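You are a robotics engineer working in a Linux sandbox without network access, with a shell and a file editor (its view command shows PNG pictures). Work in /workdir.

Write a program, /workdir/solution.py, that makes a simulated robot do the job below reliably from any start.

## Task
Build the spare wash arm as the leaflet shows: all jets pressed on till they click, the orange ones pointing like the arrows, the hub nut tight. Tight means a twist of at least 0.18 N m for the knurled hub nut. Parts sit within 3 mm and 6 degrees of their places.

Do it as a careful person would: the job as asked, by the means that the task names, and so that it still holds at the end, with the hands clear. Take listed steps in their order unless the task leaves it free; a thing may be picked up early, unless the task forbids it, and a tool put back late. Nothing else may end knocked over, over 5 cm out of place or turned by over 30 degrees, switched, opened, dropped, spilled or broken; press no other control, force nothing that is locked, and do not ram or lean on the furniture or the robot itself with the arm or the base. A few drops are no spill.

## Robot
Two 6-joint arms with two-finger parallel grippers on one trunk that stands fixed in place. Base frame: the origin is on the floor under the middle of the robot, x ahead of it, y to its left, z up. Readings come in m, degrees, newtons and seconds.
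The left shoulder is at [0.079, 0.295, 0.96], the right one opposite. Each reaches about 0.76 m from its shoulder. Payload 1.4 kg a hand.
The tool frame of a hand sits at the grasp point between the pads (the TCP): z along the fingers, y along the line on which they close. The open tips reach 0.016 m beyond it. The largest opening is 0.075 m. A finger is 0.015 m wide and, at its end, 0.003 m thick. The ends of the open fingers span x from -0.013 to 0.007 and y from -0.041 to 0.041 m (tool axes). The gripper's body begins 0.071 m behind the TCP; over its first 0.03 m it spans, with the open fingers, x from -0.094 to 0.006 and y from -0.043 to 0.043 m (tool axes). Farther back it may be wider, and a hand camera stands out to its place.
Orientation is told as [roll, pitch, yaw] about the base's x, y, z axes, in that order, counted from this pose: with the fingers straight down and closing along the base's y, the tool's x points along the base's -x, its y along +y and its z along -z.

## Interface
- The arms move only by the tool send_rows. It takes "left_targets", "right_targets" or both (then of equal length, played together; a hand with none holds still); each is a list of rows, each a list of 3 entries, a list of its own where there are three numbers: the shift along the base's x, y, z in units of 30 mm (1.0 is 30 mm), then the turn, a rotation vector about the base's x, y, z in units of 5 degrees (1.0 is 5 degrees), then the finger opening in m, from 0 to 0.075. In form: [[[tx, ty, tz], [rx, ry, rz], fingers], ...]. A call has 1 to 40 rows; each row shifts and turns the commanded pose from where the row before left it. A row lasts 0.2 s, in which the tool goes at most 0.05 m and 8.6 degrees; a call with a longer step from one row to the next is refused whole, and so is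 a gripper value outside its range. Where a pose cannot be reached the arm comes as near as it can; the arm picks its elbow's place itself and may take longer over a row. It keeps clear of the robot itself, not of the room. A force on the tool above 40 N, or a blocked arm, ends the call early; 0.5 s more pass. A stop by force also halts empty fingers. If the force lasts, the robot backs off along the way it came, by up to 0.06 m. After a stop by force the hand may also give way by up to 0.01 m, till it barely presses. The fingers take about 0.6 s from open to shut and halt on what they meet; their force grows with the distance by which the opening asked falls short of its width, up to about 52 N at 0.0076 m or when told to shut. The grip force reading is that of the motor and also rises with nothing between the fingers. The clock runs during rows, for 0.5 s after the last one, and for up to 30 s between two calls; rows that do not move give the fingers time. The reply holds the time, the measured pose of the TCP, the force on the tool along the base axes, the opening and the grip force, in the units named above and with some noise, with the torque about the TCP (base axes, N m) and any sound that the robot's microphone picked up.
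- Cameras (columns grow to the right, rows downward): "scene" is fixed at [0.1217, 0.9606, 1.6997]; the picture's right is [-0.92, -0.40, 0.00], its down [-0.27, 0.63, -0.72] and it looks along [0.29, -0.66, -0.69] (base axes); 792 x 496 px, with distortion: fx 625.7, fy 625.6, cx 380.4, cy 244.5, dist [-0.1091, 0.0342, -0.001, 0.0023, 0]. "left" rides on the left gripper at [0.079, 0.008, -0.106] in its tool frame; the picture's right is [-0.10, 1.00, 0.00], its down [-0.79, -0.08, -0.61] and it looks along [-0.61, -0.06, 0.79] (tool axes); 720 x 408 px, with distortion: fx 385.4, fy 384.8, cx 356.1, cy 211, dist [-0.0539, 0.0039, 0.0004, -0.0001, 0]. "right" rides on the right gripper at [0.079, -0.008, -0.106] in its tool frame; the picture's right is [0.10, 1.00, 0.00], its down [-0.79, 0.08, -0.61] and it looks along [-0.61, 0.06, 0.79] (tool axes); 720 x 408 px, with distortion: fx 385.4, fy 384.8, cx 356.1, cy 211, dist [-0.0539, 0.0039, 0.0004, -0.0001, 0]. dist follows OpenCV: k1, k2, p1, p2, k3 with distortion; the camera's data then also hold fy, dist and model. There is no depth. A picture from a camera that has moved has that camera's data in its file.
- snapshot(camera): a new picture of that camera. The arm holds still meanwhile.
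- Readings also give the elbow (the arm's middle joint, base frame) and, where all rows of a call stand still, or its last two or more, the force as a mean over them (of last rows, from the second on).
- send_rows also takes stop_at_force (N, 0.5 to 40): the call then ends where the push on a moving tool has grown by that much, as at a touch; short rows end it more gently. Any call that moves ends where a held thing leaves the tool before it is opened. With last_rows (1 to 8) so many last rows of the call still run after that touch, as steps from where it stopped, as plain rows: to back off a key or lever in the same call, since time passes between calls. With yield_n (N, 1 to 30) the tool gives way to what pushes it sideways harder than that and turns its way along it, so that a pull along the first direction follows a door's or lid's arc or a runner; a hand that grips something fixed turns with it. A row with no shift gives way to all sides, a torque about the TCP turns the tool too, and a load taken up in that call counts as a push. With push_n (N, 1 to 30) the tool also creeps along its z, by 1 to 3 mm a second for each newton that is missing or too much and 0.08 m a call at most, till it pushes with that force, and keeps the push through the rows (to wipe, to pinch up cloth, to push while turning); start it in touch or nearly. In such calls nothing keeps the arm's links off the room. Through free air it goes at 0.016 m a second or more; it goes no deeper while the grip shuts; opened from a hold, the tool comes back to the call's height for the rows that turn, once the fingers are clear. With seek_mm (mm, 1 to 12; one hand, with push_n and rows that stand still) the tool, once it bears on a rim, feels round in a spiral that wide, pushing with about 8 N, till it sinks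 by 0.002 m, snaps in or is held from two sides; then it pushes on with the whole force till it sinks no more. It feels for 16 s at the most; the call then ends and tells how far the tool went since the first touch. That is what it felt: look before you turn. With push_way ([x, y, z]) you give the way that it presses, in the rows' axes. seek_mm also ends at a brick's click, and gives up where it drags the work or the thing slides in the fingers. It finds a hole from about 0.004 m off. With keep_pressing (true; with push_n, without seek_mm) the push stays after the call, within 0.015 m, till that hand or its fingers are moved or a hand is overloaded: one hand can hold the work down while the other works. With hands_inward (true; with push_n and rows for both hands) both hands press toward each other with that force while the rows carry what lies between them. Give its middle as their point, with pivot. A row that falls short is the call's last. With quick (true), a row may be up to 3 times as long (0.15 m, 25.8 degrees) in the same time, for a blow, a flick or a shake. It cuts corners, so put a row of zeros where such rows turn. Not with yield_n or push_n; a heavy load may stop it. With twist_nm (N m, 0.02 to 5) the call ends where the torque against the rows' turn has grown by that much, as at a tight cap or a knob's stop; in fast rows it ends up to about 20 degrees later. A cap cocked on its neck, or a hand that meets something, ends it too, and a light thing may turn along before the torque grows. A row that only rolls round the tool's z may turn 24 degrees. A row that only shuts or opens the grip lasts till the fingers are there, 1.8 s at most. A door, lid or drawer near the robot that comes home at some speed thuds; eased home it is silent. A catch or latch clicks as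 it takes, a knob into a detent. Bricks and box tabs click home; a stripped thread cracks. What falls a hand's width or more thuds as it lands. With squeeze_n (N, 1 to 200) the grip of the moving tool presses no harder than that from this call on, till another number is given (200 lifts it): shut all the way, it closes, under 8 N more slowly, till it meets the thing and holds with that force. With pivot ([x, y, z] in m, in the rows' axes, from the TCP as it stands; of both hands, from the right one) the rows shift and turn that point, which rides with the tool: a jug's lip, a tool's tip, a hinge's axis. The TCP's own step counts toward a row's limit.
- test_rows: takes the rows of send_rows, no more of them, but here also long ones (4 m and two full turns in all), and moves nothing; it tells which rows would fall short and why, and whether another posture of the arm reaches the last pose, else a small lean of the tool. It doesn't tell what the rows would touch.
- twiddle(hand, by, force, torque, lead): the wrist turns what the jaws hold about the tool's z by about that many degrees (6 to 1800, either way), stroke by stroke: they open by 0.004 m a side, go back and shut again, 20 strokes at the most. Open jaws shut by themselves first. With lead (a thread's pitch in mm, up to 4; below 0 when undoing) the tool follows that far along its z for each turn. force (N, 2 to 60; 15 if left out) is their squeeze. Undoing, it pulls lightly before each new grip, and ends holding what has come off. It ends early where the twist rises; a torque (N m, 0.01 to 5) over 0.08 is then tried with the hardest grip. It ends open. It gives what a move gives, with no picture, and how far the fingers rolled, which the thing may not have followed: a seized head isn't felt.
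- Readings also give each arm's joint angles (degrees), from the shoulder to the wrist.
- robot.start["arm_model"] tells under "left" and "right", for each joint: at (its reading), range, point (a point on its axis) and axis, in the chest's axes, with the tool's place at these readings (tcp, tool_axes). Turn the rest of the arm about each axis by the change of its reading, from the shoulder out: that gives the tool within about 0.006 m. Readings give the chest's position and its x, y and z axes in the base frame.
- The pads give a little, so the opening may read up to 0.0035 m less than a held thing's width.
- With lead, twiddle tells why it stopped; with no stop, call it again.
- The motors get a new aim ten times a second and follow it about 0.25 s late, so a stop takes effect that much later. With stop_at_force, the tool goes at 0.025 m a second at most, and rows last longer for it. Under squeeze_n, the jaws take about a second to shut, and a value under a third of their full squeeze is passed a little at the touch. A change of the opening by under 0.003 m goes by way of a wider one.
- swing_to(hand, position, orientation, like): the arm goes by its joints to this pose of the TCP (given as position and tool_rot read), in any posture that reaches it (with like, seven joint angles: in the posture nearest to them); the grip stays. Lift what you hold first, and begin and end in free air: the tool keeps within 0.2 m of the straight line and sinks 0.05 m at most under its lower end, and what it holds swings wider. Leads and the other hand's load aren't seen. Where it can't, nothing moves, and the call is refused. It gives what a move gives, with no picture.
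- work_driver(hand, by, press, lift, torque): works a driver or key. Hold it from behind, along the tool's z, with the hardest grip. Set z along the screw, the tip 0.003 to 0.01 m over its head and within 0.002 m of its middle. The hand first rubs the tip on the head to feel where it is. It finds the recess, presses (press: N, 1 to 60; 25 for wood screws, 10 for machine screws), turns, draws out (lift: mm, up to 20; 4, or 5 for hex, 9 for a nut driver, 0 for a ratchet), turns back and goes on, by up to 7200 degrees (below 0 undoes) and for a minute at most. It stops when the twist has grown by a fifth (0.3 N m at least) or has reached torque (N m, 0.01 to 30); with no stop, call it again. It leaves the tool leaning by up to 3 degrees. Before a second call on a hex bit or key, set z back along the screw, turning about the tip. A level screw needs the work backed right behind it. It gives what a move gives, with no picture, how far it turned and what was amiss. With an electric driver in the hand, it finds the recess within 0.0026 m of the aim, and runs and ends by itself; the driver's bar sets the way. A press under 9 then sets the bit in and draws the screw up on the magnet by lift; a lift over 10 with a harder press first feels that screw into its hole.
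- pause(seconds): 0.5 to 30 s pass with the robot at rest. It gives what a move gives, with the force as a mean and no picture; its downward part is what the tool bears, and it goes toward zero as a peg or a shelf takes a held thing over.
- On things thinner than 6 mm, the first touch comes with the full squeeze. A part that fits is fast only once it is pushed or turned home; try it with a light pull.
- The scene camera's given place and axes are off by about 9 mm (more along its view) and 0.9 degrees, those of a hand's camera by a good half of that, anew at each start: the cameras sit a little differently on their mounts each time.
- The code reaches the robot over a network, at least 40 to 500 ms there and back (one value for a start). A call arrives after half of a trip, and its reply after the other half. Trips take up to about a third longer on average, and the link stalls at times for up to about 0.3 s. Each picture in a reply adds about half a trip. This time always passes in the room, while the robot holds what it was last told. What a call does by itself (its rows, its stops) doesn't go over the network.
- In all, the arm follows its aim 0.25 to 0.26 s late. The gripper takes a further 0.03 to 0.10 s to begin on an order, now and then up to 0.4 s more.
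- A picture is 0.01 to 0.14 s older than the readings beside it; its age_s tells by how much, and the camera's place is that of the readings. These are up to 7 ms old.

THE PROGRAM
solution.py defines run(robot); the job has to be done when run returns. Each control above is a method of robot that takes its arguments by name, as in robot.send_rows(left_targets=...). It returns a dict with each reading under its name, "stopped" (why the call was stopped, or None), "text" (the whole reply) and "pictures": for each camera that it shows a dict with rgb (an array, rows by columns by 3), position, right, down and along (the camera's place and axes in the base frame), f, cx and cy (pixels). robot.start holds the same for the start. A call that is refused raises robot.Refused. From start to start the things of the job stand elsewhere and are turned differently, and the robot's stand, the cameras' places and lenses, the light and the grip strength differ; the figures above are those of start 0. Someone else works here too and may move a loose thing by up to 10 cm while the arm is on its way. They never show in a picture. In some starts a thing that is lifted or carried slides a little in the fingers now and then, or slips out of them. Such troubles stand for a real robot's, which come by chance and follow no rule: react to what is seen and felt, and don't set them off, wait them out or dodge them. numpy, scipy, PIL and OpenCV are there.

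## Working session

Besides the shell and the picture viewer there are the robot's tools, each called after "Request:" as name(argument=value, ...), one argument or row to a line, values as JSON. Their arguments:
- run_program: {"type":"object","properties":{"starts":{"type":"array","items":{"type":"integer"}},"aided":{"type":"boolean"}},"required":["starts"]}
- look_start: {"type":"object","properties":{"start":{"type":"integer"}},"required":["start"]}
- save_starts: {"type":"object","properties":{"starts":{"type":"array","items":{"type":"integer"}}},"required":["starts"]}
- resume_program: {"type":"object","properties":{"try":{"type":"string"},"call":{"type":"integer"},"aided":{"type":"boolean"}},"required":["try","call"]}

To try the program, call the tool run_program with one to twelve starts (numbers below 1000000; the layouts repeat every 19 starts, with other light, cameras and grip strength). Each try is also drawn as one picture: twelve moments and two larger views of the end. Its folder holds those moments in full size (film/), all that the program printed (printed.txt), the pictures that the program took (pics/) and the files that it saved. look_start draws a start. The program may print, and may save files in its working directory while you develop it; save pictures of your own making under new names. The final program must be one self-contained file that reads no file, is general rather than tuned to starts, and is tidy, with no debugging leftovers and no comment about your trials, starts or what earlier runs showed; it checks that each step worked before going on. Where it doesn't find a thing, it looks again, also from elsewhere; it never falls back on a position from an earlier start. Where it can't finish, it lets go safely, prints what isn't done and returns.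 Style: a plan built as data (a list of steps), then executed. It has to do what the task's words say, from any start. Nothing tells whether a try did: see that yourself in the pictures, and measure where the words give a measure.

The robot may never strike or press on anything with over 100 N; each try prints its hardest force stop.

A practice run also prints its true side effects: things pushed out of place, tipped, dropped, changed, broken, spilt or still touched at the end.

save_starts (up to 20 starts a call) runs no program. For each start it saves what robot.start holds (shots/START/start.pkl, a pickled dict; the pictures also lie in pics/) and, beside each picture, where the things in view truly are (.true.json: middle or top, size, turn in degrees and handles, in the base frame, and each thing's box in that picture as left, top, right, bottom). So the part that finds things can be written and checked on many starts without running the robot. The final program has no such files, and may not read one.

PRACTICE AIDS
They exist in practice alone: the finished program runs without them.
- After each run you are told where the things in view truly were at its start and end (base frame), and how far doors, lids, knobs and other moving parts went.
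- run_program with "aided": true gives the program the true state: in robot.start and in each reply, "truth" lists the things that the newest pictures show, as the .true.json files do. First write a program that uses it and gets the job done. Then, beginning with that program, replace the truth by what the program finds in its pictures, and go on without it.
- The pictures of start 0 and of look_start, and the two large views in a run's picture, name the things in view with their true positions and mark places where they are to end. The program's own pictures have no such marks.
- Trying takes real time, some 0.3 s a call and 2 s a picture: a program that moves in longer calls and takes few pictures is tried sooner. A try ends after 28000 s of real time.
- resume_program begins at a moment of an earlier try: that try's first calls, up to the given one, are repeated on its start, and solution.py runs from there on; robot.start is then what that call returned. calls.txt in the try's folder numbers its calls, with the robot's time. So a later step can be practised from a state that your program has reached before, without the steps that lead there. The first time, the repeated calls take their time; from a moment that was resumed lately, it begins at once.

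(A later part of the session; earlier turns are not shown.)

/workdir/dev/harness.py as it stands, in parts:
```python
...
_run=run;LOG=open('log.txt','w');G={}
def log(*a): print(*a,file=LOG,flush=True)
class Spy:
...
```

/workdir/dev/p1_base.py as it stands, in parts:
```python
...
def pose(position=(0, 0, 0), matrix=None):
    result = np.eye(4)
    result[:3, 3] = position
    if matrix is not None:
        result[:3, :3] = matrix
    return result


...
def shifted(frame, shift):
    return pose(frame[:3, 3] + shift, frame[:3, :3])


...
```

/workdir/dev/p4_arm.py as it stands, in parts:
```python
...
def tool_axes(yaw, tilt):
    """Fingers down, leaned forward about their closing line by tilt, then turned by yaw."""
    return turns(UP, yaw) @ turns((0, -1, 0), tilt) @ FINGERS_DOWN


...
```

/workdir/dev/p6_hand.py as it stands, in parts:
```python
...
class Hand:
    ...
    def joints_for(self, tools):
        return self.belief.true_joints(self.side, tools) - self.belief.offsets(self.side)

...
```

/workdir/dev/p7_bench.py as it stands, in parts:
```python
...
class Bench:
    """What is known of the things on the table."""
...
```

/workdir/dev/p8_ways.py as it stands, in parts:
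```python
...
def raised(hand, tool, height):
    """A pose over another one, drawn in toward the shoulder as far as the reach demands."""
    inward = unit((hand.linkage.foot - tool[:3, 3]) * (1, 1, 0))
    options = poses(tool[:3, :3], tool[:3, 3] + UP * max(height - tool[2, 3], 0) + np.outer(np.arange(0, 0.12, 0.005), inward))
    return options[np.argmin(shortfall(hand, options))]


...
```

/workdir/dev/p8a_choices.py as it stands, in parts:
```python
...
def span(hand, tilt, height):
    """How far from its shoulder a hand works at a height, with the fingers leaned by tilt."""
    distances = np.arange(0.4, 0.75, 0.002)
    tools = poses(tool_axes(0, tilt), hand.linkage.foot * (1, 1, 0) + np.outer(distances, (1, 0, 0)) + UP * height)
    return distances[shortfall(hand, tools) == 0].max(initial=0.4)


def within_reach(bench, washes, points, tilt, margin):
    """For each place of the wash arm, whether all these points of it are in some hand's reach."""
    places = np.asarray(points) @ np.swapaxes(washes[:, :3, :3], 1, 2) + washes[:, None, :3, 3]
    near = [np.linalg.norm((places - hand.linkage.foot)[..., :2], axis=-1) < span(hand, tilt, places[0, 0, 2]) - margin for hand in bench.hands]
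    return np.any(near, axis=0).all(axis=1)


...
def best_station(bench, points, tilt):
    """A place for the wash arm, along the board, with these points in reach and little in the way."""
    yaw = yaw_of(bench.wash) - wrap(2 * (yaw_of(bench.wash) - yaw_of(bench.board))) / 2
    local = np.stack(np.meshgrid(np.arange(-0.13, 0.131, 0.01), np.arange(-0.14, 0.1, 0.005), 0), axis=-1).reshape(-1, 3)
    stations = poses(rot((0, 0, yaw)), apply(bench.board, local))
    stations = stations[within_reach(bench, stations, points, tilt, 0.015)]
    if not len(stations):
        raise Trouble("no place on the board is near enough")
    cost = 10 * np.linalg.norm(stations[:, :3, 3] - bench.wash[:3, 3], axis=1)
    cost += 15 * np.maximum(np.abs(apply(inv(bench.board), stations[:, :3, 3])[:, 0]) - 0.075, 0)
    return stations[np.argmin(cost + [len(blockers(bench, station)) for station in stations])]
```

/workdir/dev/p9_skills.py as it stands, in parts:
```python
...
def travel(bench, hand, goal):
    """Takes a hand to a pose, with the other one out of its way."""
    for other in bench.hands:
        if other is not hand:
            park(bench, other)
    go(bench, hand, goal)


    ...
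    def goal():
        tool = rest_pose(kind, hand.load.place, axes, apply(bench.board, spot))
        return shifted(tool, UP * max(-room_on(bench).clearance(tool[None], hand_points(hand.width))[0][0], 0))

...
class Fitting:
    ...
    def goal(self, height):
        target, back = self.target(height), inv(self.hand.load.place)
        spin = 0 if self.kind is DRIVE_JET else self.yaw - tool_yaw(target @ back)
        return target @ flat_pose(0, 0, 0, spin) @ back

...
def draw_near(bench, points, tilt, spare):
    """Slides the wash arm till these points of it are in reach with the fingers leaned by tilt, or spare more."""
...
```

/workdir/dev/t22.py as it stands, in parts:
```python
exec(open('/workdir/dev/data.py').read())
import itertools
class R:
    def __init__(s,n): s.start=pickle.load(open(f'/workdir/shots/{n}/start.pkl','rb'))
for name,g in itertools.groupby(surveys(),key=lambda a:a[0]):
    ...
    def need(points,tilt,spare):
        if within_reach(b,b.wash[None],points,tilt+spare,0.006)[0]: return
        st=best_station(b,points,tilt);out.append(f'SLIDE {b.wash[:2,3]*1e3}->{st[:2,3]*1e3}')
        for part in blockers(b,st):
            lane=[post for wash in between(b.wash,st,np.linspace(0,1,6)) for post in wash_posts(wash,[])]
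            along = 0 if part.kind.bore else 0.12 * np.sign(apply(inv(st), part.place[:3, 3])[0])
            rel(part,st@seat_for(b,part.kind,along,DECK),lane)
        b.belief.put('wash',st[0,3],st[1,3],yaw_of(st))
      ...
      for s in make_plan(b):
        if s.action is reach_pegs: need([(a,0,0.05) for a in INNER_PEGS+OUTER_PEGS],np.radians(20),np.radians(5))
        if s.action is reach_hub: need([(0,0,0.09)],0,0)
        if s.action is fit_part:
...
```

```bash
cd /workdir/dev; cat p9_skills.py
```

```text
# ---------------------------------------------------------------- going places and looking round

# Points to look at, in the board's axes for the right hand: a first round, and one for what that has missed.
FIRST_ROUND = [(0.14, -0.13), (0.1, 0.01), (0.3, 0.01), (0.34, -0.13)]
SECOND_ROUND = [(0.0, -0.1), (0.0, 0.07), (0.2, 0.1), (0.43, 0.03), (0.43, -0.12), (0.22, -0.08)]
OVERVIEWS = [((0.38, 0.14, 1.0), -0.25, 0.1), ((0.48, 0.08, 1.0), -0.3, 0.35), ((0.34, 0.2, 1.02), 0.0, 0.0)]


def go(bench, hand, goal):
    if "board" in bench.found:
        hand.follow(route(hand, room_on(bench), goal))
    else:
        hand.follow(swing(hand, hand.tool, goal))


def park(bench, hand):
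    if not hand.parked:
        go(bench, hand, pose((0.27, hand.sign * 0.36, 0.98), tool_axes(0, 0)))
        hand.parked = True


def travel(bench, hand, goal):
    """Takes a hand to a pose, with the other one out of its way."""
    for other in bench.hands:
        if other is not hand:
            park(bench, other)
    go(bench, hand, goal)


def overview_pose(hand, position, yaw, tilt):
    return pose(np.multiply(position, (1, hand.sign, 1)), tool_axes(hand.sign * yaw, tilt))


def find_work(bench, hand):
    """Looks from above till the board and the wash arm are made out."""
    for view in OVERVIEWS:
        travel(bench, hand, overview_pose(hand, *view))
        picture = bench.look(hand)
        if {"board", "wash"} <= picture.made_out:
            return bench.take_stock(picture)
        if "board" in picture.made_out:
            bench.found.discard("wash")
    raise Trouble("the board and the wash arm were not made out")


def look_at(bench, hand, point, on_deck=False):
    travel(bench, hand, view_pose(hand, point, 0.33, bench.board[2, 3] + 0.12))
    picture = bench.look(hand)
    bench.take_stock(picture, on_deck)
    return picture


def survey(bench, hand):
    """Measures a hand's camera and joints, and notes the parts on its side."""
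    fits = []
    for view in OVERVIEWS:
        travel(bench, hand, overview_pose(hand, *view))
        fits.append(hand.find_fingers())
        if fits[-1].support > 0.8:
            break
    hand.mount = inv(max(fits, key=lambda fit: fit.support).place)
    find_work(bench, hand)
    for along, across in FIRST_ROUND:
        look_at(bench, hand, apply(bench.board, (-hand.sign * along, across, 0)))


def look_for(bench, kind):
    """Looks round, nearest first, till all parts of a kind are noted."""
    for on_deck, views in enumerate((FIRST_ROUND, SECOND_ROUND + FIRST_ROUND)):
        for hand in sorted(bench.hands, key=lambda hand: hand.parked):
            points = [apply(bench.board, (-hand.sign * along, across, 0)) for along, across in views]
            for point in sorted(points, key=lambda point, start=hand.tool[:3, 3]: np.linalg.norm(point - start)):
                if len(bench.parts(kind)) >= bench.wanted(kind):
                    return
                look_at(bench, hand, point, on_deck)
    if not bench.parts(kind):
        raise Trouble(f"no {kind.name} was found")


# ---------------------------------------------------------------- picking up and setting down

def sight_again(bench, hand, part):
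    """A closer look at the part that is to be picked up."""
    picture = bench.look(hand)
    seen = make_out(picture, part.kind, middle_of(part.kind, part.place), bench.height_at)
    bench.forget(part)
    if seen:
        bench.note(seen)
        step = gap(part.place, seen.place)
        if np.linalg.norm(step[:3]) < 0.012 and np.linalg.norm(step[3:6 if part.kind is DRIVE_JET else 5]) < 0.3 and seen.stance == part.stance:
            return seen
    bench.take_stock(picture)
    raise Trouble(f"the {part.kind.name} does not lie as noted")


def settle(hand, goal, tolerance, free=True):
    """Brings the fingertips to their goal; tells how far off they are at last."""
    for tries in range(5):
        error = np.linalg.norm((apply(hand.tool, UP * TIP) - apply(goal, UP * TIP)) @ goal[:3, :3] * (1, 0.6, 1))
        if error < tolerance or tries == 4:
            return error
        hand.trim(goal, UP * TIP, (1, 1, 1, 0.02, 0.02, 0.02), free)


def back_off(hand, height):
    hand.line(raised(hand, hand.tool, hand.tool[2, 3] + height))


def pick(bench, move, part):
    hand, kind, goal = move.hand, part.kind, move.tool
    hand.opening = move.opening
    for stage in (backed_off, partial(shifted, shift=UP * 0.025)):
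        travel(bench, hand, stage(goal)) if stage is backed_off else hand.line(stage(goal))
        seen = sight_again(bench, hand, part)
        turn = wrap(heading_of(seen.place) - heading_of(part.place)) if kind is DRIVE_JET or part.stance == "lying" else 0
        goal = flat_pose(*middle_of(kind, seen.place), turn) @ shifted(goal, -middle_of(kind, part.place))
        part = seen
    hand.line(goal, 0.008)
    if settle(hand, goal, 0.0015) > 0.004:
        raise Trouble(f"the fingers did not get down to the {kind.name}")
    held = inv(hand.tool) @ part.place
    hand.grip(0.0)
    if not 2 * kind.radius - 0.005 < hand.width < move.opening - 0.009:
        hand.grip(move.opening)
        raise Trouble(f"the fingers missed the {kind.name}")
    held = shifted(held, -middle_of(kind, held) * (0, 1, 0))
    hand.load = Load(kind, held, held)
    bench.forget(part)
    back_off(hand, 0.03)


def let_go(hand):
    hand.relax()
    hand.load = None
    hand.grip(min(hand.width + 0.014, WIDEST))


def set_down(bench, hand, axes, spot):
    kind, spot = hand.load.kind, apply(inv(bench.board), spot)

    def goal():
        tool = rest_pose(kind, hand.load.place, axes, apply(bench.board, spot))
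        return shifted(tool, UP * max(-room_on(bench).clearance(tool[None], hand_points(hand.width))[0][0], 0))

    travel(bench, hand, shifted(goal(), UP * 0.025))
    bench.look(hand)
    hand.line(goal(), 0.008)
    if hand.tool[2, 3] > goal()[2, 3] + 0.001:
        hand.lean_on(0.004)
    middle = middle_of(kind, hand.tool @ hand.load.place)
    let_go(hand)
    start = hand.tool
    hand.follow(between(start, shifted(start, UP * 0.025), (0.3, 0.6, 1)) + between(shifted(start, UP * 0.025), backed_off(start), (0.3, 0.6, 1)))
    picture = bench.look(hand)
    seen = make_out(picture, kind, middle, bench.height_at)
    bench.note(seen) if seen else bench.take_stock(picture)


def relay(bench, part, seat, reserved=()):
    move = relay_move(bench, part, seat, reserved)
    pick(bench, move, part)
    set_down(bench, move.hand, move.end_axes, move.spot)


def recover(bench):
    """After a trouble: frees the hands, with no part left in them."""
    for hand in bench.hands:
        if not hand.parked and "board" in bench.found:
            hand.relax()
            if not hand.load and hand.opening == 0:
                hand.grip(min(hand.width + 0.014, WIDEST))
            room = room_on(bench)
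            if np.minimum(*room.clearance(hand.tool[None], hand_points(hand.width, hand.load)))[0] < 0.02:
                back_off(hand, 0.055)
    for hand in sorted(bench.hands, key=lambda hand: hand.parked):
        if "board" in bench.found and "wash" not in bench.found:
            find_work(bench, hand)
        if hand.load:
            set_down(bench, hand, *nearest_rest(bench, hand))


# ---------------------------------------------------------------- fitting the parts

# Where to aim beside the seat, in the tool's axes, each time that a part has met the rim.
FEELERS = np.array([(0, 0, 0), (0, 0, 0), (1.5, 0, 0), (-1.5, 0, 0), (0, 1.5, 0), (0, -1.5, 0)]) / 1000
CENTRING = (1, 1, 0.3, 0.02, 0.02, 0.005)
ENTERED = 0.005


class Fitting:
    """A held part on its way down a peg or the hub."""

    def __init__(self, bench, hand, seat, yaw):
        self.bench, self.hand, self.seat, self.yaw, self.kind = bench, hand, seat, yaw, hand.load.kind
        self.rim = (HUB_TOP if self.kind.bore else PEG_TOP) - seat[2, 3]
        self.aside = np.zeros(3)

    def target(self, height=0.0):
        return shifted(self.bench.wash @ self.seat, self.aside + UP * height)

    def goal(self, height):
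        target, back = self.target(height), inv(self.hand.load.place)
        spin = 0 if self.kind is DRIVE_JET else self.yaw - tool_yaw(target @ back)
        return target @ flat_pose(0, 0, 0, spin) @ back

    def offset(self):
        """The step from the seat to the held part."""
        return gap(self.target(), self.hand.tool @ self.hand.load.place)

    def look(self):
        if "load" not in self.bench.watch(self.hand).made_out:
            raise Trouble(f"the {self.kind.name} was not made out in the fingers")

    def step_to(self, height, free=True):
        weights = CENTRING[:5] + (0.03,) if self.kind is DRIVE_JET else CENTRING
        self.hand.trim(self.goal(height), self.hand.load.place[:3, 3], weights, free)

    def line_up(self):
        self.hand.line(self.goal(self.rim + 0.014), 0.008)
        self.look()
        for height in (0.009, 0.005):
            self.step_to(self.rim + height)
        self.look()
        for _ in range(5):
            offset = self.offset()
            if np.hypot(*offset[:2]) < 0.001 and (self.kind is not DRIVE_JET or abs(offset[5]) < np.radians(1.5)):
                break
            self.step_to(self.rim + 0.004)

    def enter(self):
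        """Gets the part over the rim of its peg or the hub."""
        travel(self.bench, self.hand, self.goal(self.rim + 0.03))
        self.look()
        tips = apply(inv(self.hand.load.place) , FINGER_PAD[:2])[:, 2].min()
        if tips < (-0.003 if self.kind.bore else 0.001) or max(shortfall(self.hand, self.goal(h)) for h in (0, self.rim + 0.014)) > 0.05:
            raise Trouble(f"the {self.kind.name} sits badly in the fingers")
        for feeler in FEELERS:
            self.aside = self.hand.tool[:3, :3] @ feeler * (1, 1, 0)
            self.line_up()
            self.step_to(self.rim - ENTERED, free=False)
            for _ in range(3):
                if self.offset()[2] > self.rim - ENTERED:
                    self.hand.lean_on(0.004)
            self.bench.belief.loosen("wash", 0.001, 0.5)
            if self.offset()[2] < self.rim - ENTERED or self.hand.snaps:
                return
        raise Trouble(f"the {self.kind.name} did not go on")

    def press(self, done, most):
        """Presses in small steps till done, with no more than so many newtons."""
        for _ in range(14):
            if done() or self.hand.push > most:
                break
            self.hand.lean_on(0.005)
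        return done()

    def click_home(self):
        if not self.press(lambda: self.hand.snaps and self.hand.push > 8, 25) and not self.hand.snaps:
            raise Trouble(f"the {self.kind.name} did not click")

    def slide_home(self):
        if self.kind is not NUT:
            self.hand.line(self.goal(0), 0.006, free=False)
        low = self.rim - ENTERED if self.kind is NUT else 0.002
        if not self.press(lambda: self.offset()[2] < low and self.hand.push > 4, 14):
            raise Trouble(f"the {self.kind.name} stuck on the hub")


def seat_for(bench, kind, along, height):
    return flat_pose(along, 0, height, arrow_heading(along, bench.sense) if kind is DRIVE_JET else 0)


def fetch(bench, kind, seat):
    """Gets a part into a hand so that it can go on its seat; gives that move."""
    for _ in range(5):
        look_for(bench, kind)
        part = min(bench.parts(kind), key=lambda part: apply(inv(bench.wash), part.place[:3, 3])[0])
        move = direct_move(bench, part, bench.wash @ seat)
        if move.cost < NEVER:
            pick(bench, move, part)
            return move
        relay(bench, part, bench.wash @ seat)
    raise Trouble(f"the {kind.name} could not be brought within reach")


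def fit_part(bench, kind, along, height):
    """Puts a part on its seat and makes sure that it is there."""
    seat = seat_for(bench, kind, along, height)
    move = fetch(bench, kind, seat)
    hand = move.hand
    hand.snaps = 0
    fitting = Fitting(bench, hand, seat, tool_yaw(move.end_axes))
    fitting.enter()
    fitting.slide_home() if kind.bore else fitting.click_home()
    if kind is NUT:
        seat = shifted(seat, UP * fitting.offset()[2])
    let_go(hand)
    bench.mounted.append((kind, seat))
    bench.belief.loosen("wash", 0.0015, 0.7)
    back_off(hand, 0.055 if kind.bore else 0.04)
    step = bench.inspect(bench.watch(hand), kind, seat)
    if step is None or abs(step[2]) > 0.003:
        bench.mounted.pop()
        raise Trouble(f"the {kind.name} does not sit on its place")


# ---------------------------------------------------------------- drawing the wash arm near, and tightening the nut

HUB = Kind("hub", HUB_RADIUS, 0.016, 0.0, 0.0, "grey")
TIGHT, FIRM = 0.18, 0.42  # N m: what the task asks, and what is applied to be well above it
STROKE = 170


def slide_wash(bench, station):
    """Takes the wash arm by its hub and slides it to a station."""
    handle = pose(UP * max([0.034] + [seat[2, 3] + kind.height for kind, seat in bench.mounted if kind.bore and kind is not NUT]))
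    kind, handle = bench.mounted[-1] if bench.wanted(NUT) == 0 else (HUB, handle)
    moves = []
    for hand in bench.hands:
        start, end = (grasp_table(hand, room_on(bench, wash=wash), kind, wash @ handle) for wash in (bench.wash, station))
        best = best_of(start.cost + end.cost)
        moves.append(((start.cost + end.cost)[best], hand, inv(bench.wash) @ start.tools[best], start.openings[best]))
    cost, hand, grasp, hand.opening = min(moves, key=lambda move: move[0])
    if cost > NEVER:
        raise Trouble("the wash arm's hub cannot be reached")
    travel(bench, hand, backed_off(bench.wash @ grasp))
    bench.watch(hand)
    hand.line(shifted(bench.wash @ grasp, UP * 0.025))
    bench.watch(hand)
    hand.line(bench.wash @ grasp, 0.008)
    settle(hand, bench.wash @ grasp, 0.002)
    grasp = inv(bench.wash) @ hand.tool
    hand.grip(0.0)
    if abs(hand.width - 2 * kind.radius) > 0.005:
        raise Trouble("the fingers missed the hub")
    try:
        hand.line(station @ grasp, 0.006, free=False)
    finally:
        now = hand.tool @ inv(grasp)
        bench.belief.put("wash", now[0, 3], now[1, 3], yaw_of(now))
        bench.belief.loosen("wash", 0.003, 2)
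    let_go(hand)
    back_off(hand, 0.045)
    bench.watch(hand)


def draw_near(bench, points, tilt, spare):
    """Slides the wash arm till these points of it are in reach with the fingers leaned by tilt, or spare more."""
    station = None
    for _ in range(14):
        if within_reach(bench, bench.wash[None], points, tilt + spare, 0.006)[0] and abs(np.sin(yaw_of(inv(bench.board) @ bench.wash))) < 0.4:
            return
        for kind in filter(bench.wanted, STOCK):
            look_for(bench, kind)
        station = best_station(bench, points, tilt) if station is None else station
        in_the_way = blockers(bench, station)
        if in_the_way:
            part = min(in_the_way, key=lambda part: part.place[0, 3])
            along = 0 if part.kind.bore else 0.12 * np.sign(apply(inv(station), part.place[:3, 3])[0])
            lane = [post for wash in between(bench.wash, station, np.linspace(0, 1, 6)) for post in wash_posts(wash, [])]
            relay(bench, part, station @ seat_for(bench, part.kind, along, DECK), lane)
        else:
            slide_wash(bench, station)
            station = None
    raise Trouble("the wash arm could not be brought within reach")


def reach_pegs(bench):
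    draw_near(bench, [(along, 0, 0.05) for along in INNER_PEGS + OUTER_PEGS], np.radians(20), np.radians(5))


def reach_hub(bench):
    draw_near(bench, [(0, 0, 0.09)], 0.0, 0.0)


def measure_nut(bench, hand):
    """Looks at the nut between the open fingers and notes its height on the hub."""
    kind, seat = bench.mounted[-1]
    step = bench.inspect(bench.watch(hand), kind, seat)
    if step is None:
        raise Trouble("the nut is not seen on the hub")
    bench.mounted[-1] = kind, shifted(seat, UP * step[2])
    return seat[2, 3] + step[2]


def wind_up(hand, room_left):
    """Turns on in small steps till the twist is firm; gives the twist reached."""
    twists = [0.0, 0.0]
    for _ in range(min(int(room_left / 1.5), 20)):
        hand.roll(1.5, 2)
        twists.append(hand.twist)
        if min(twists[-2:]) > FIRM or twists[-1] > 1.5 * FIRM:
            break
    return min(twists[-2:])


def tighten(bench, height):
    """Screws the nut down stroke by stroke, pressing on it so that the wash arm stays put."""
    reach_hub(bench)
    hand = min(bench.hands, key=lambda hand: np.linalg.norm((bench.wash[:3, 3] - hand.linkage.foot)[:2]))

    def goal():
        towards = bench.wash[:3, 3] - hand.linkage.foot
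        return pose(apply(bench.wash, (0, 0, height + 0.005 + TIP)), tool_axes(np.arctan2(towards[1], towards[0]) + np.radians(STROKE / 2), 0))

    hand.opening = 2 * NUT.radius + 0.014
    travel(bench, hand, shifted(goal(), UP * 0.04))
    for _ in range(14):
        measure_nut(bench, hand)
        hand.line(goal(), 0.008)
        settle(hand, goal(), 0.0012)
        hand.grip(0.0)
        if abs(hand.width - 2 * NUT.radius) > 0.004:
            raise Trouble("the fingers missed the nut")
        hand.lean_on(0.028)
        first = hand.joints[5]
        twist = 0.0
        if not hand.roll(STROKE, 5, twist_nm=0.15):
            hand.lean_on(0.028)
            twist = wind_up(hand, STROKE + 20 - abs(np.degrees(hand.joints[5] - first)))
        let_go(hand)
        bench.belief.loosen("wash", 0.002, 2)
        if twist > FIRM:
            back_off(hand, 0.04)
            if measure_nut(bench, hand) > height + 0.003:
                raise Trouble("the nut jams before it is down")
            print(f"The hub nut holds {twist:.2f} N m.")
            return
        hand.line(goal())
    raise Trouble("the nut does not get tight")


def check_jets(bench):
    """A last look at every jet."""
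    for kind, seat in bench.mounted:
        pass


def clear_hands(bench):
    for hand in bench.hands:
        park(bench, hand)
```

View /workdir/start0/pics/000_scene.png

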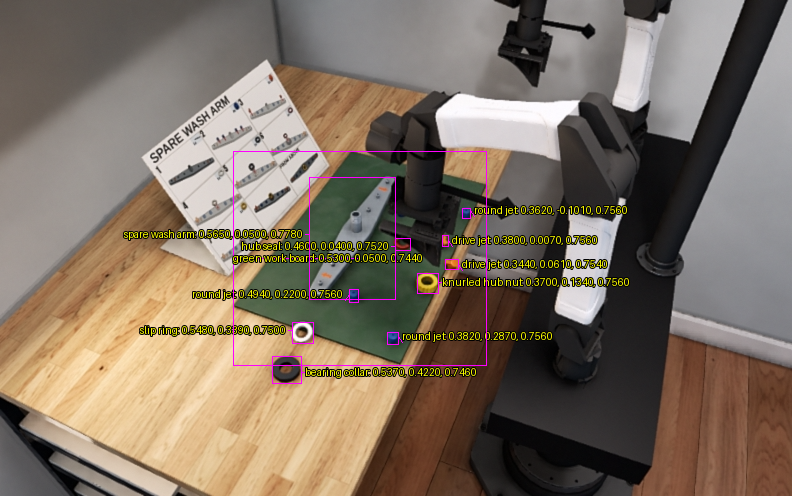

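```bash
cd /workdir/dev; cat load.py; cat data.py | head -40; cat > t23.py <<'E'
exec(open('/workdir/dev/data.py').read())
class R:
    def __init__(s,n): s.start=pickle.load(open(f'/workdir/shots/{n}/start.pkl','rb'))
b=Bench(R(0));h=b.hands[0]
print(h.linkage.foot,np.degrees(h.linkage.limits))
for z in (0.79,0.80,0.813,0.825,0.84,0.86,0.88):
    print(z,[round(span(h,np.radians(t),z),3) for t in (0,3,5,10,15,20,25,30,35,40)])
for d in (0.44,0.46,0.47,0.48,0.49,0.5):
    t=pose(h.linkage.foot*(1,1,0)+(d,0,0.813),tool_axes(0,0));print(d,np.degrees(h.joints_for(t)))
E
python t23.py
```

```text
import glob,pickle,time,sys,os
os.environ['OMP_NUM_THREADS']='1';os.environ['OPENBLAS_NUM_THREADS']='1'
for _f in sorted(glob.glob('/workdir/dev/p[0-9]*_*.py')):
    if not _f.endswith('0.py'): exec(compile(open(_f).read(),_f,'exec'))
np.set_printoptions(precision=2,suppress=True,linewidth=200)
def draw(pic,model,place,z=1,im=None,col=(255,0,255)):
    if im is None: im=cv2.resize(np.ascontiguousarray(pic.rgb[...,::-1]).astype(np.uint8),None,fx=z,fy=z,interpolation=cv2.INTER_CUBIC)
    for u in pic.outline(model,place)[1]: cv2.circle(im,tuple(int(round(v)) for v in (u+.5)*z-.5),0 if z<3 else 1,col,-1)
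    return im
def crop(im,c,r):
    im=cv2.copyMakeBorder(im,r,r,r,r,cv2.BORDER_CONSTANT); x,y=int(np.clip(c[0],0,im.shape[1]-2*r)),int(np.clip(c[1],0,im.shape[0]-2*r))
    return im[y:y+2*r,x:x+2*r].copy()
def grid(ims,n,out='/tmp/a.png'):
    ims=list(ims)
    while len(ims)%n: ims.append(ims[0]*0)
    cv2.imwrite(out,np.vstack([np.hstack(ims[i:i+n]) for i in range(0,len(ims),n)]))
exec(open('/workdir/dev/load.py').read())
K={'round jet':ROUND_JET,'drive jet':DRIVE_JET,'slip ring':SLIP_RING,'bearing collar':COLLAR,'hub seal':SEAL,'knurled hub nut':NUT}
def surveys():
    for d in sorted(glob.glob('/workdir/runs/007_*')+glob.glob('/workdir/runs/009_*')):
        D=pickle.load(open(d+'/log.pkl','rb'))
        B=[t for t in D['truth'] if t['name']=='green work board'][0];B=flat_pose(*B['centre'][:2],0.748,-np.pi/2)
        parts=[]
        for t in D['truth']:
            if t['name'] in K:
                c=apply(inv(B),t['centre'])
                if not any(k is K[t['name']] and np.linalg.norm(c-c2)<0.01 for k,c2,_ in parts): parts.append((K[t['name']],c,t))
        for e in D['log']:
            p=Picture(e['pic']);p.camera=e['camera']
            for hull in finger_hulls(e['width']): p.cover(apply(inv(e['mount']),hull))
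            yield d.split('_')[-1],e,p,parts
[0.06 0.3  0.92] [[-148.    173.  ]
 [ -88.    118.  ]
 [  37.76  175.  ]
 [ -88.     88.  ]
 [   2.    178.  ]
 [-118.    118.  ]]
0.79 [np.float64(0.47), np.float64(0.484), np.float64(0.492), np.float64(0.512), np.float64(0.534), np.float64(0.556), np.float64(0.578), np.float64(0.598), np.float64(0.618), np.float64(0.638)]
0.8 [np.float64(0.47), np.float64(0.482), np.float64(0.49), np.float64(0.512), np.float64(0.532), np.float64(0.554), np.float64(0.576), np.float64(0.596), np.float64(0.618), np.float64(0.638)]
0.813 [np.float64(0.468), np.float64(0.48), np.float64(0.488), np.float64(0.508), np.float64(0.53), np.float64(0.552), np.float64(0.574), np.float64(0.594), np.float64(0.616), np.float64(0.636)]
0.825 [np.float64(0.464), np.float64(0.476), np.float64(0.486), np.float64(0.506), np.float64(0.528), np.float64(0.55), np.float64(0.572), np.float64(0.592), np.float64(0.614), np.float64(0.634)]
0.84 [np.float64(0.462), np.float64(0.474), np.float64(0.482), np.float64(0.502), np.float64(0.524), np.float64(0.546), np.float64(0.568), np.float64(0.59), np.float64(0.612), np.float64(0.632)]
0.86 [np.float64(0.456), np.float64(0.468), np.float64(0.476), np.float64(0.498), np.float64(0.518), np.float64(0.54), np.float64(0.562), np.float64(0.584), np.float64(0.606), np.float64(0.628)]
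0.88 [np.float64(0.45), np.float64(0.462), np.float64(0.47), np.float64(0.49), np.float64(0.512), np.float64(0.534), np.float64(0.556), np.float64(0.578), np.float64(0.602), np.float64(0.622)]
0.44 [ 0.   55.26 60.83 63.57 90.    0.01]
0.46 [ 0.   61.8  48.33 69.52 90.    0.01]
0.47 [ 0.   66.08 40.   73.57 90.    0.01]
0.48 [ 0.   72.45 27.38 79.82 90.    0.01]
0.49 [ 0.   80.65 10.99 88.01 90.    0.01]
0.5 [ 0.   83.03  6.53 90.1  90.    0.01]
```

```bash
cd /workdir/dev; python - <<'E'
import re
def sub(f,a,b,n=1):
    s=open(f).read();assert a in s,(f,a);open(f,'w').write(s.replace(a,b) if n==0 else s.replace(a,b,n))
sub('p8a_choices.py','np.arange(-0.13, 0.131, 0.01), np.arange(-0.14, 0.1, 0.005)','np.arange(-0.17, 0.171, 0.01), np.arange(-0.145, 0.1, 0.005)')
sub('p8a_choices.py','within_reach(bench, stations, points, tilt, 0.015)','within_reach(bench, stations, points, tilt, 0.008)')
sub('p9_skills.py','points, tilt + spare, 0.006)','points, tilt + spare, 0)')
sub('p9_skills.py','draw_near(bench, [(0, 0, 0.09)], 0.0, 0.0)','draw_near(bench, [(0, 0, 0.065)], 0.0, 0.0)')
sub('p9_skills.py','np.radians(20), np.radians(5))','np.radians(25), np.radians(5))')
sub('p9_skills.py','travel(bench, hand, shifted(goal(), UP * 0.04))\n    for _ in range(14):','travel(bench, hand, raised(hand, goal(), goal()[2, 3] + 0.03))\n    for _ in range(14):')
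sub('t22.py','tilt+spare,0.006)','tilt+spare,0)')
sub('t22.py','np.radians(20),np.radians(5))','np.radians(25),np.radians(5))')
sub('t22.py','(0,0,0.09)','(0,0,0.065)')
E
cat > sub.py <<'E'
def sub(f,a,b,n=1):
    f='/workdir/dev/'+f;s=open(f).read();assert a in s,(f,a);assert n==0 or s.count(a)==1,(f,a,s.count(a));open(f,'w').write(s.replace(a,b))
E
timeout 550 python t22.py
```

```text
start30 14 SLIDE [664.65 -36.98]->[568.12 -19.59] (relay hub n fla r 3 y10t15>y-0t15 lean0) (relay round fla l 4 y-20t30>y-20t30 lean0) rouL1t20 rouL2t25 rouR4t40 rouR1t20 (relay drive fla l 2 y-137t-0>y-10t-0 lean0) driL1t15 (relay drive fla r 2 y47t-0>y90t-0 lean0) driR2t15 SLIDE [568.12 -19.59]->[ 485.89 -131.67] (relay beari fla r 2 y30t5>y-10t5 lean0) (relay hub n fla r 2 y0t15>y-0t15 lean0) (relay slip  lea l 8 y-57t35>y-10t10 lean12) sliL4t35 beaR0t5 hubR4t30 hubR1t15
start35 13 SLIDE [659.73   8.07]->[574.18  -3.33] (relay round fla l 2 y-30t20>y-10t20 lean0) rouL2t20 rouL2t25 rouR3t30 rouR1t20 (relay drive fla l 4 y-31t25>y-90t25 lean0) driL2t15 (relay drive fla r 2 y8t-0>y-80t-0 lean0) driR2t15 SLIDE [574.18  -3.33]->[477.45 115.29] (relay beari fla l 2 y-39t-0>y20t-0 lean0) (relay hub s fla l 2 y-19t20>y-10t20 lean0) sliL2t5 beaL0t-0 hubL2t20 (relay hub n lea r 6 y-108t-10>y10t10 lean7) hubR3t35
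start100 12 SLIDE [611.57  44.43]->[541.55 115.31] (relay slip  fla l 1 y29t5>y-0t5 lean0) (relay beari fla l 2 y-21t10>y-30t10 lean0) rouL1t5 rouL1t10 rouL1t20 rouR2t25 driL1t5 driR2t20 SLIDE [541.55 115.31]->[476.55 116.1 ] (relay slip  fla l 1 y0t-0>y10t-0 lean0) (relay beari fla l 2 y-30t-0>y20t-0 lean0) sliL1t-0 beaL0t-0 hubR4t35 hubL1t10
start102 13 SLIDE [ 609.47 -100.29]->[553.7  -90.48] (relay hub n fla r 1 y9t5>y10t5 lean0) (relay drive fla r 3 y-7t20>y90t20 lean0) rouL2t25 rouL2t30 rouR1t15 rouR1t10 driL2t25 driR1t10 SLIDE [553.7  -90.48]->[ 488.75 -140.54] (relay hub n fla r 1 y10t-0>y-20t-0 lean0) sliR1t-0 beaR0t-0 (relay hub s lea r 2 y3t15>y90t-10 lean0) hubR2t10 hubR0t5
start103 17 SLIDE [614.25  89.62]->[558.39  90.42] (relay drive fla l 2 y8t10>y70t10 lean0) (relay round fla l 1 y-10t10>y-10t10 lean0) (relay round fla l 3 y-30t20>y-30t20 lean0) rouL1t10 (relay round lyi l 6 y2t30>y-80t-30 lean31) rouL1t15 rouL2t25 rouR2t25 driL1t10 driR2t20 SLIDE [558.39  90.42]->[494.62 161.54] (relay hub n fla l 1 y-20t-0>y20t-0 lean0) sliL2t15 beaR3t40 hubL2t10 hubL0t-0
start105 6 rouL1t15 rouL1t20 rouR2t25 rouR2t20 driL4t15 driR2t20 SLIDE [565.82  44.01]->[465.78  94.99] sliL1t-0 beaL0t-0 hubL2t-0 (relay hub n lea r 2 y92t5>y40t-10 lean1) hubL0t5
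start107 10 rouL1t15 rouL1t20 rouR2t25 rouR1t20 driL2t15 (relay drive fla r 3 y-3t10>y100t10 lean0) driR2t20 SLIDE [566.83  20.44]->[458.46  75.74] (relay slip  fla l 1 y-48t-0>y10t-0 lean0) (relay hub n fla r 2 y40t15>y40t15 lean0) sliL1t-0 beaR1t25 hubR3t25 hubL0t5
start109 14 SLIDE [624.36  41.74]->[568.34  12.77] (relay slip  fla l 3 y-10t10>y-0t10 lean0) (relay round lyi l 7 y-91t-25>y-0t35 lean30) rouL1t20 rouL2t25 rouR2t30 rouR1t20 driL1t15 (relay drive fla r 2 y-1t5>y-70t5 lean0) driR2t15 SLIDE [568.34  12.77]->[442.17 -55.11] (relay hub s fla r 2 y40t5>y-0t5 lean0) sliL2t15 beaL1t15 hubR1t-0 hubR0t10
start95 11 rouL1t20 rouL1t20 rouR2t30 rouR2t25 (relay drive lea r 7 y-10t20>y100t-15 lean1) (relay drive fla l 2 y-33t-0>y-120t-0 lean0) driL2t15 driR2t20 SLIDE [573.99  40.  ]->[464.21  92.35] (relay hub s fla l 1 y2t5>y-40t5 lean0) (relay slip  lea l 2 y88t5>y-0t20 lean2) sliL2t10 beaL0t10 hubL1t-0 hubL0t-0
start96 10 (relay round lyi l 7 y92t-30>y-10t35 lean25) rouL1t20 rouR2t30 rouR1t15 rouR1t15 driL3t15 driR1t10 SLIDE [558.42 -52.6 ]->[467.09 -91.81] (relay beari fla l 1 y-22t5>y-40t5 lean0) sliR2t5 beaR0t-0 hubR2t-0 (relay hub n lea r 1 y75t10>y-0t-10 lean0) hubR0t5
start97 13 SLIDE [610.21  12.11]->[574.51   1.35] (relay hub n fla l 4 y-30t15>y-40t15 lean0) rouL1t20 (relay round lea l 3 y-5t15>y-20t-10 lean2) rouL2t25 rouR2t25 rouR1t20 driL1t15 (relay drive fla r 2 y25t5>y110t5 lean0) driR2t20 SLIDE [574.51   1.35]->[ 492.5  -150.31] (relay hub n fla r 2 y60t5>y-10t5 lean0) sliR3t30 (relay beari lea l 3 y87t-10>y-20t5 lean1) beaR2t25 hubR2t15 hubR0t5
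start98 3 rouL1t15 rouL1t20 rouR1t20 rouR1t20 driL1t15 driR1t15 SLIDE [556.71  -1.97]->[ 480.39 -121.82] sliR2t15 beaR0t-0 hubL4t35 hubR0t5
```

Request:
run_program(
  starts=[4],
  aided=true,
)

```text
start 4: the program crashed; ended at 23 s after 13 calls; force stops 0; side effects: none; picture: runs/016_start4/film.png
truly, at the start (base frame, m): drive jet middle [0.324, 0.096, 0.756], turned 21.0 degrees; slip ring middle [0.36, 0.306, 0.752], turned -46.0 degrees; bearing collar middle [0.4, 0.07, 0.754], turned -90.0 degrees; hub seal middle [0.441, -0.056, 0.752], turned -165.0 degrees; round jet middle [0.391, -0.027, 0.756], turned -137.0 degrees; round jet middle [0.526, 0.312, 0.756], turned -80.0 degrees; round jet middle [0.328, 0.029, 0.756], turned -178.0 degrees; round jet middle [0.327, -0.074, 0.756], turned -27.0 degrees; drive jet middle [0.443, 0.165, 0.756], turned 58.0 degrees; knurled hub nut middle [0.308, -0.023, 0.756], turned 101.0 degrees; green work board middle [0.48, 0.05, 0.744], turned -90.0 degrees; spare wash arm middle [0.515, 0.05, 0.778], turned -90.0 degrees
truly, at the end (base frame, m): drive jet middle [0.324, 0.096, 0.756], turned 21.0 degrees; slip ring middle [0.36, 0.306, 0.752], turned -46.0 degrees; bearing collar middle [0.4, 0.07, 0.754], turned -90.0 degrees; hub seal middle [0.441, -0.056, 0.752], turned -165.0 degrees; round jet middle [0.391, -0.027, 0.756], turned -137.0 degrees; round jet middle [0.526, 0.312, 0.756], turned -80.0 degrees; round jet middle [0.328, 0.029, 0.756], turned -178.0 degrees; round jet middle [0.327, -0.074, 0.756], turned -27.0 degrees; drive jet middle [0.443, 0.165, 0.756], turned 58.0 degrees; knurled hub nut middle [0.308, -0.023, 0.756], turned 101.0 degrees;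 green work board middle [0.48, 0.05, 0.744], turned -90.0 degrees; spare wash arm middle [0.515, 0.05, 0.778], turned -90.0 degrees
Traceback (most recent call last):
  File "<string>", line 59, in run
  File "<string>", line 27, in g
  File "<string>", line 55, in <lambda>
TypeError: log() got an unexpected keyword argument 'sep'
```

```bash
cd /workdir/dev; sed -i 's/def log(\*a): print(\*a,file=LOG,flush=True)/def log(*a,**k): print(*a,file=LOG,flush=True,**k)/' harness.py; cat ../runs/016_start4/log.txt
```

```text
look round with the left hand [0 calls 0s cpu 0]
    look_at left [346.28 182.93 737.88]
    look_at left [481.51 147.56 747.91]
    look_at left [480.68 347.93 749.92]
    look_at left [333.99 391.86 752.05]
```

Request:
run_program(
  starts=[4],
  aided=true,
)

```text
start 4: the program ran to its end; ended at 549 s after 362 calls; force stops 0; side effects: none; picture: runs/017_start4/film.png
truly, at the start (base frame, m): drive jet middle [0.324, 0.096, 0.756], turned 21.0 degrees; slip ring middle [0.36, 0.306, 0.752], turned -46.0 degrees; bearing collar middle [0.4, 0.07, 0.754], turned -90.0 degrees; hub seal middle [0.441, -0.056, 0.752], turned -165.0 degrees; round jet middle [0.391, -0.027, 0.756], turned -137.0 degrees; round jet middle [0.526, 0.312, 0.756], turned -80.0 degrees; round jet middle [0.328, 0.029, 0.756], turned -178.0 degrees; round jet middle [0.327, -0.074, 0.756], turned -27.0 degrees; drive jet middle [0.443, 0.165, 0.756], turned 58.0 degrees; knurled hub nut middle [0.308, -0.023, 0.756], turned 101.0 degrees; green work board middle [0.48, 0.05, 0.744], turned -90.0 degrees; spare wash arm middle [0.515, 0.05, 0.778], turned -90.0 degrees
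truly, at the end (base frame, m): drive jet middle [0.489, -0.06, 0.772], turned -92.0 degrees; slip ring middle [0.497, 0.116, 0.768], turned -47.0 degrees; bearing collar middle [0.4, 0.07, 0.754], turned -90.0 degrees; hub seal middle [0.441, -0.056, 0.752], turned -165.0 degrees; round jet middle [0.496, 0.05, 0.772], turned -128.0 degrees; round jet middle [0.498, 0.233, 0.772], turned -78.0 degrees; round jet middle [0.497, 0.18, 0.772], turned -169.0 degrees; round jet middle [0.495, -0.003, 0.772], turned -27.0 degrees; drive jet middle [0.504, 0.29, 0.772], turned 89.0 degrees; knurled hub nut middle [0.308, -0.023, 0.756], turned 101.0 degrees; green work board middle [0.48, 0.05, 0.744], turned -90.0 degrees; spare wash arm middle [0.497, 0.115, 0.778], turned -91.0 degrees; leaflet middle [0.826, 0.087, 0.873], turned -84.0 degrees
183 the round jet did not go on
324 the bearing collar does not lie as noted
329 the bearing collar does not lie as noted
336 the bearing collar does not lie as noted
341 the bearing collar does not lie as noted
346 the bearing collar does not lie as noted
349 the bearing collar does not lie as noted
354 the bearing collar does not lie as noted
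361 the bearing collar does not lie as noted
NOT DONE put on the bearing collar
end 362 calls 91 pics 946 s real 63 cpu; votes 22007
```

```bash
cd /workdir/runs/017_start4; cat log.txt; ls | head -40
```

```text
look round with the left hand [0 calls 0s cpu 0]
    look_at left [346.09 182.89 738.11]
    look_at left [481.81 147.36 747.08]
    look_at left [478.24 348.64 750.12]
    look_at left [335.22 391.44 750.99]
hub nut flat 0.86 [291.54 -21.55 750.57] h-0
hub seal flat 0.93 [424.46 -55.27 750.37] h-0
round jet flat 0.93 [510.69 313.41 750.42] h-0
round jet flat 0.93 [374.23 -25.31 750.47] h-0
round jet flat 0.86 [310.11 -72.14 750.42] h-0
round jet flat 0.93 [311.18  31.09 750.51] h-0
drive jet flat 0.89 [422.98 169.9  750.54] h-33
slip ring flat 0.73 [344.69 308.09 750.46] h0
drive jet flat 0.90 [305.6  103.39 750.67] h-69
bearing collar flat 0.57 [383.89  71.22 750.66] h0
look round with the right hand [13 calls 23s cpu 8]
    look_at right [338.47 -85.37 749.79]
    look_at right [477.29 -44.93 750.44]
    look_at right [ 478.8  -245.    750.37]
    look_at right [ 337.45 -286.87  750.56]
hub nut flat 0.86 [294.47 -20.62 749.95] h0
hub seal flat 0.93 [427.7  -53.08 749.74] h0
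round jet flat 0.93 [510.43 316.4  749.79] h0
round jet flat 0.93 [377.19 -23.6  749.84] h0
round jet flat 0.86 [313.52 -71.04 749.79] h0
round jet flat 0.93 [313.61  32.2  749.88] h0
drive jet flat 0.89 [424.08 172.06 749.92] h-32
slip ring flat 0.73 [344.48 309.5  749.83] h1
drive jet flat 0.90 [307.34 104.44 750.05] h-68
bearing collar flat 0.55 [386.32  73.42 750.01] h-0
bring the pegs within reach [26 calls 44s cpu 12]
press on round jet 1 [26 calls 44s cpu 12]
  pick 26 left round jet flat 0.93 [510.43 316.4  749.79] h0 cost 1.0 y0 t-0 -> y0 t-0 False
    width 0.0173
    lined 43 [-0.27 -0.26 15.9  -0.34  0.27 90.68] inhand [0.67 0.12 0.47 0.41 4.2  0.01]
      > 46 heard: snap
    pressed True [ 0.55 -0.39 -2.38] y1 t3 90.8 F 8.9
    inspect 53 round jet [-0.09  0.58 -1.61 -0.11  0.03 -0.  ] 16.0 ['[-118.    0.   24.] y12 T0']
press on round jet 2 [53 calls 84s cpu 16]
  pick 53 left round jet flat 0.93 [313.17  32.39 749.45] h0 cost 0.5 y-30 t5 -> y-20 t5 False
    width 0.0178
    lined 72 [ 0.12  0.35 11.71 -0.33 -0.09 99.86] inhand [-0.27  0.33  2.43  2.47  3.92  0.  ]
      > 76 heard: snap
    pressed True [ 0.16 -0.2  -1.95] y-19 t9 100.0 F 8.8
    inspect 83 round jet [ 0.13  0.51 -1.38 -0.14 -0.02 -0.  ] 16.0 ['[-118.    1.   24.] y12 T0', '[-65.   1.  24.] y-79 T0']
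press on round jet 3 [83 calls 126s cpu 19]
  pick 83 left round jet flat 0.93 [376.84 -23.66 749.65] h0 cost 1.4 y-50 t20 -> y-40 t20 False
    width 0.0178
    lined 101 [ 0.06 -0.45 12.57  0.3   1.47 99.09] inhand [-1.05  1.66  2.27  2.1   1.49 -0.  ]
      > 105 heard: snap
    pressed True [-0.39  0.31 -1.36] y-41 t21 98.8 F 10.2
    inspect 113 round jet [ 0.26  0.26 -0.93 -0.19 -0.05  0.  ] 16.0 ['[65.  0. 24.] y-37 T0', '[-118.    0.   24.] y12 T0', '[-65.   0.  24.] y-79 T0']
press on round jet 4 [113 calls 168s cpu 22]
  pick 113 right round jet flat 0.86 [313.06 -70.2  748.75] h0 cost 1.2 y30 t10 -> y31 t10 False
    width 0.0176
    lined 129 [ 0.13 -0.15 11.27  0.49 -0.13 90.27] inhand [-0.85 -0.62  1.6  -2.07  3.34  0.  ]
    lined 143 [-3.91  7.45 19.91 -0.56  0.21 90.36] inhand [-0.7  -0.51  1.41 -2.09  3.3   0.  ]
    lined 152 [ 0.   -0.32 14.47 -0.07  0.03 90.53] inhand [-0.78 -0.58  1.53 -2.04  3.21  0.  ]
    lined 161 [-0.56  0.81 16.32  0.87 -0.17 90.15] inhand [-0.72 -0.53  1.45 -1.95  3.14  0.  ]
    lined 170 [-0.2   0.72 16.22 -0.24  0.14 89.37] inhand [-0.75 -0.55  1.51 -2.05  3.1   0.  ]
    lined 179 [-0.29  0.19 14.68 -0.35  0.13 91.43] inhand [-0.88 -0.65  1.7  -2.04  3.2   0.  ]
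  TROUBLE 183 the round jet did not go on
      fit 187 wash 0.74 244 0.6
  pick 193 right round jet flat 0.89 [ 429.24 -126.04  748.47] h0 cost 0.7 y20 t10 -> y20 t10 False
    width 0.0178
    lined 209 [-0.09  0.16 13.86  4.03 -1.95 89.9 ] inhand [ 0.95  0.4   1.12  0.05 -0.07  0.  ]
      > 212 heard: snap
    pressed True [ 0.96  0.61 -2.02] y20 t14 89.8 F 9.3
    inspect 220 round jet [-0.25  0.37 -1.07 -0.15 -0.09  0.  ] 16.0 ['[65.  0. 24.] y-37 T0', '[-118.    0.   24.] y12 T0', '[-65.   0.  24.] y-79 T0', '[118.   0.  24.] y64 T0']
press on drive jet 1 [220 calls 317s cpu 35]
  pick 220 left drive jet flat 0.89 [423.67 173.19 748.78] h-32 cost 1.0 y-32 t-0 -> y1 t-0 False
    width 0.0178
    lined 236 [ 0.18  0.28 15.6   0.1   0.35 -0.26] inhand [ 0.55  0.03  0.06 -0.06  0.45 -0.25]
      > 238 heard: snap
    pressed True [ 0.4  -0.12 -2.74] y1 t-1 0.2 F 9.1
    inspect 247 drive jet [ 0.44  0.11 -1.36  0.02  0.07 -0.83] 16.0 ['[-175.    5.   24.] y180 T0']
press on drive jet 2 [247 calls 359s cpu 40]
  pick 247 right drive jet flat 0.90 [307.03 105.49 748.68] h-68 cost 1.3 y112 t5 -> y1 t5 False
    width 0.0176
    lined 270 [-0.53  0.1  11.3   0.11 -0.24 -0.35] inhand [ -0.36  -0.07   1.     0.17  -0.2  -11.64]
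      > 273 heard: snap
    pressed True [ 2.17  0.77 -3.49] y12 t5 -0.5 F 8.9
    inspect 281 drive jet [-0.63 -0.12 -1.47  0.23 -0.75 -0.54] 16.0 ['[175.  -5.  24.] y-1 T0', '[-175.    5.   24.] y180 T0']
bring the hub within reach [281 calls 414s cpu 44]
  slide 281 [503.6   53.83 748.28] -> [479.97 124.46 748.28]
    now [ 4.67  2.88 -0.01  0.    0.   -0.59]
put on the slip ring [294 calls 442s cpu 49]
  pick 294 left slip ring flat 0.73 [343.79 310.19 748.14] h1 cost 1.5 y1 t-0 -> y-0 t-0 False
      fit 298 wash 0.7 59 1.6
    width 0.0376
    lined 312 [ 0.   -0.79 49.06  0.43  1.24 92.83] inhand [ 0.17  0.    0.21 -0.18 -0.86 -0.  ]
    pressed True [ 0.71 -0.57 -0.4 ] y-0 t-1 89.6 F 6.0
    inspect 320 slip ring [-0.23  0.23  0.21  0.01 -0.07 -0.  ] 16.0 ['[-1. -0. 20.] y44 T0']
put on the bearing collar [320 calls 482s cpu 52]
  pick 320 left bearing collar flat 0.55 [386.16  74.1  748.38] h0 cost 0.1 y-40 t5 -> y-20 t5 False
      fit 324 board 0.64 32 1.6
      fit 324 wash 0.72 140 1.6
  TROUBLE 324 the bearing collar does not lie as noted
    look_at left [475.12 154.19 748.31]
  pick 327 left bearing collar flat 0.60 [386.55  73.08 748.26] h0 cost 0.1 y-40 t5 -> y-20 t5 False
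  TROUBLE 329 the bearing collar does not lie as noted
    look_at left [334.86 193.33 748.36]
  pick 332 left bearing collar flat 0.80 [386.06  72.95 748.27] h0 cost 0.1 y-40 t5 -> y-20 t5 False
      fit 336 board 0.58 32 0.5
      fit 336 wash 0.74 155 1.2
  TROUBLE 336 the bearing collar does not lie as noted
    look_at left [475.12 154.27 748.44]
  pick 339 left bearing collar flat 0.62 [386.75  73.38 748.66] h0 cost 0.1 y-40 t5 -> y-20 t5 False
  TROUBLE 341 the bearing collar does not lie as noted
    look_at left [334.86 193.43 748.79]
  pick 344 left bearing collar flat 0.77 [385.89  72.97 748.76] h-0 cost 0.1 y-40 t5 -> y-20 t5 False
  TROUBLE 346 the bearing collar does not lie as noted
  pick 347 left bearing collar flat 0.50 [385.88  73.26 748.75] h-0 cost 0.1 y-40 t5 -> y-20 t5 False
  TROUBLE 349 the bearing collar does not lie as noted
    look_at left [475.09 154.3  748.88]
  pick 352 left bearing collar flat 0.57 [386.57  73.33 748.95] h0 cost 0.1 y-40 t5 -> y-20 t5 False
  TROUBLE 354 the bearing collar does not lie as noted
    look_at left [475.08 154.3  749.05]
  pick 357 left bearing collar flat 0.55 [386.61  73.24 749.09] h0 cost 0.1 y-40 t5 -> y-20 t5 False
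      fit 361 board 0.56 31 0.7
  TROUBLE 361 the bearing collar does not lie as noted
calls.txt
film
film.png
log.txt
o0183_trouble.jpg
o0324_trouble.jpg
o0329_trouble.jpg
o0336_trouble.jpg
o0341_trouble.jpg
o0346_trouble.jpg
o0349_trouble.jpg
o0354_trouble.jpg
o0361_trouble.jpg
pics
printed.txt
solution.py
```

View /workdir/runs/017_start4/o0324_trouble.jpg

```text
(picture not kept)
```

```bash
cd /workdir/runs/017_start4; ls pics | head; sed -n 125,150p calls.txt | cut -c1-260
```

```text
000_left.json
000_left.png
000_right.json
000_right.png
000_scene.json
000_scene.png
004_left.json
004_left.png
006_left.json
006_left.png
125 192.7 s snapshot
126 194.3 s send_rows
127 195.6 s send_rows
128 195.7 s snapshot
129 197.5 s send_rows
130 198.8 s send_rows
131 200.0 s send_rows
132 201.3 s send_rows
133 202.5 s send_rows
134 204.3 s send_rows
135 204.4 s snapshot
136 206.3 s send_rows
137 207.6 s send_rows
138 207.7 s snapshot
139 209.4 s send_rows
140 210.9 s send_rows
141 212.2 s send_rows
142 213.6 s send_rows
143 214.9 s send_rows
144 216.1 s send_rows
145 217.4 s send_rows
146 218.7 s send_rows
147 219.9 s send_rows
148 221.8 s send_rows
149 221.9 s snapshot
150 223.9 s send_rows
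```

```bash
cd /workdir/runs/017_start4; python - <<'E'
import cv2,numpy as np
ims=[cv2.imread(f'pics/{n}_right.png') for n in (125,128,135,138,208,205)]
ims=[cv2.resize(i[110:330,240:500],None,fx=2,fy=2,interpolation=cv2.INTER_CUBIC) for i in ims]
cv2.imwrite('/tmp/a.png',np.vstack([np.hstack(ims[:3]),np.hstack(ims[3:])]))
E
```

```text
[ WARN:0@0.031] global loadsave.cpp:275 findDecoder imread_('pics/125_right.png'): can't open/read file: check file path/integrity
[ WARN:0@0.032] global loadsave.cpp:275 findDecoder imread_('pics/128_right.png'): can't open/read file: check file path/integrity
[ WARN:0@0.032] global loadsave.cpp:275 findDecoder imread_('pics/135_right.png'): can't open/read file: check file path/integrity
[ WARN:0@0.032] global loadsave.cpp:275 findDecoder imread_('pics/138_right.png'): can't open/read file: check file path/integrity
[ WARN:0@0.058] global loadsave.cpp:275 findDecoder imread_('pics/205_right.png'): can't open/read file: check file path/integrity
Traceback (most recent call last):
  File "<stdin>", line 3, in <module>
TypeError: 'NoneType' object is not subscriptable
```

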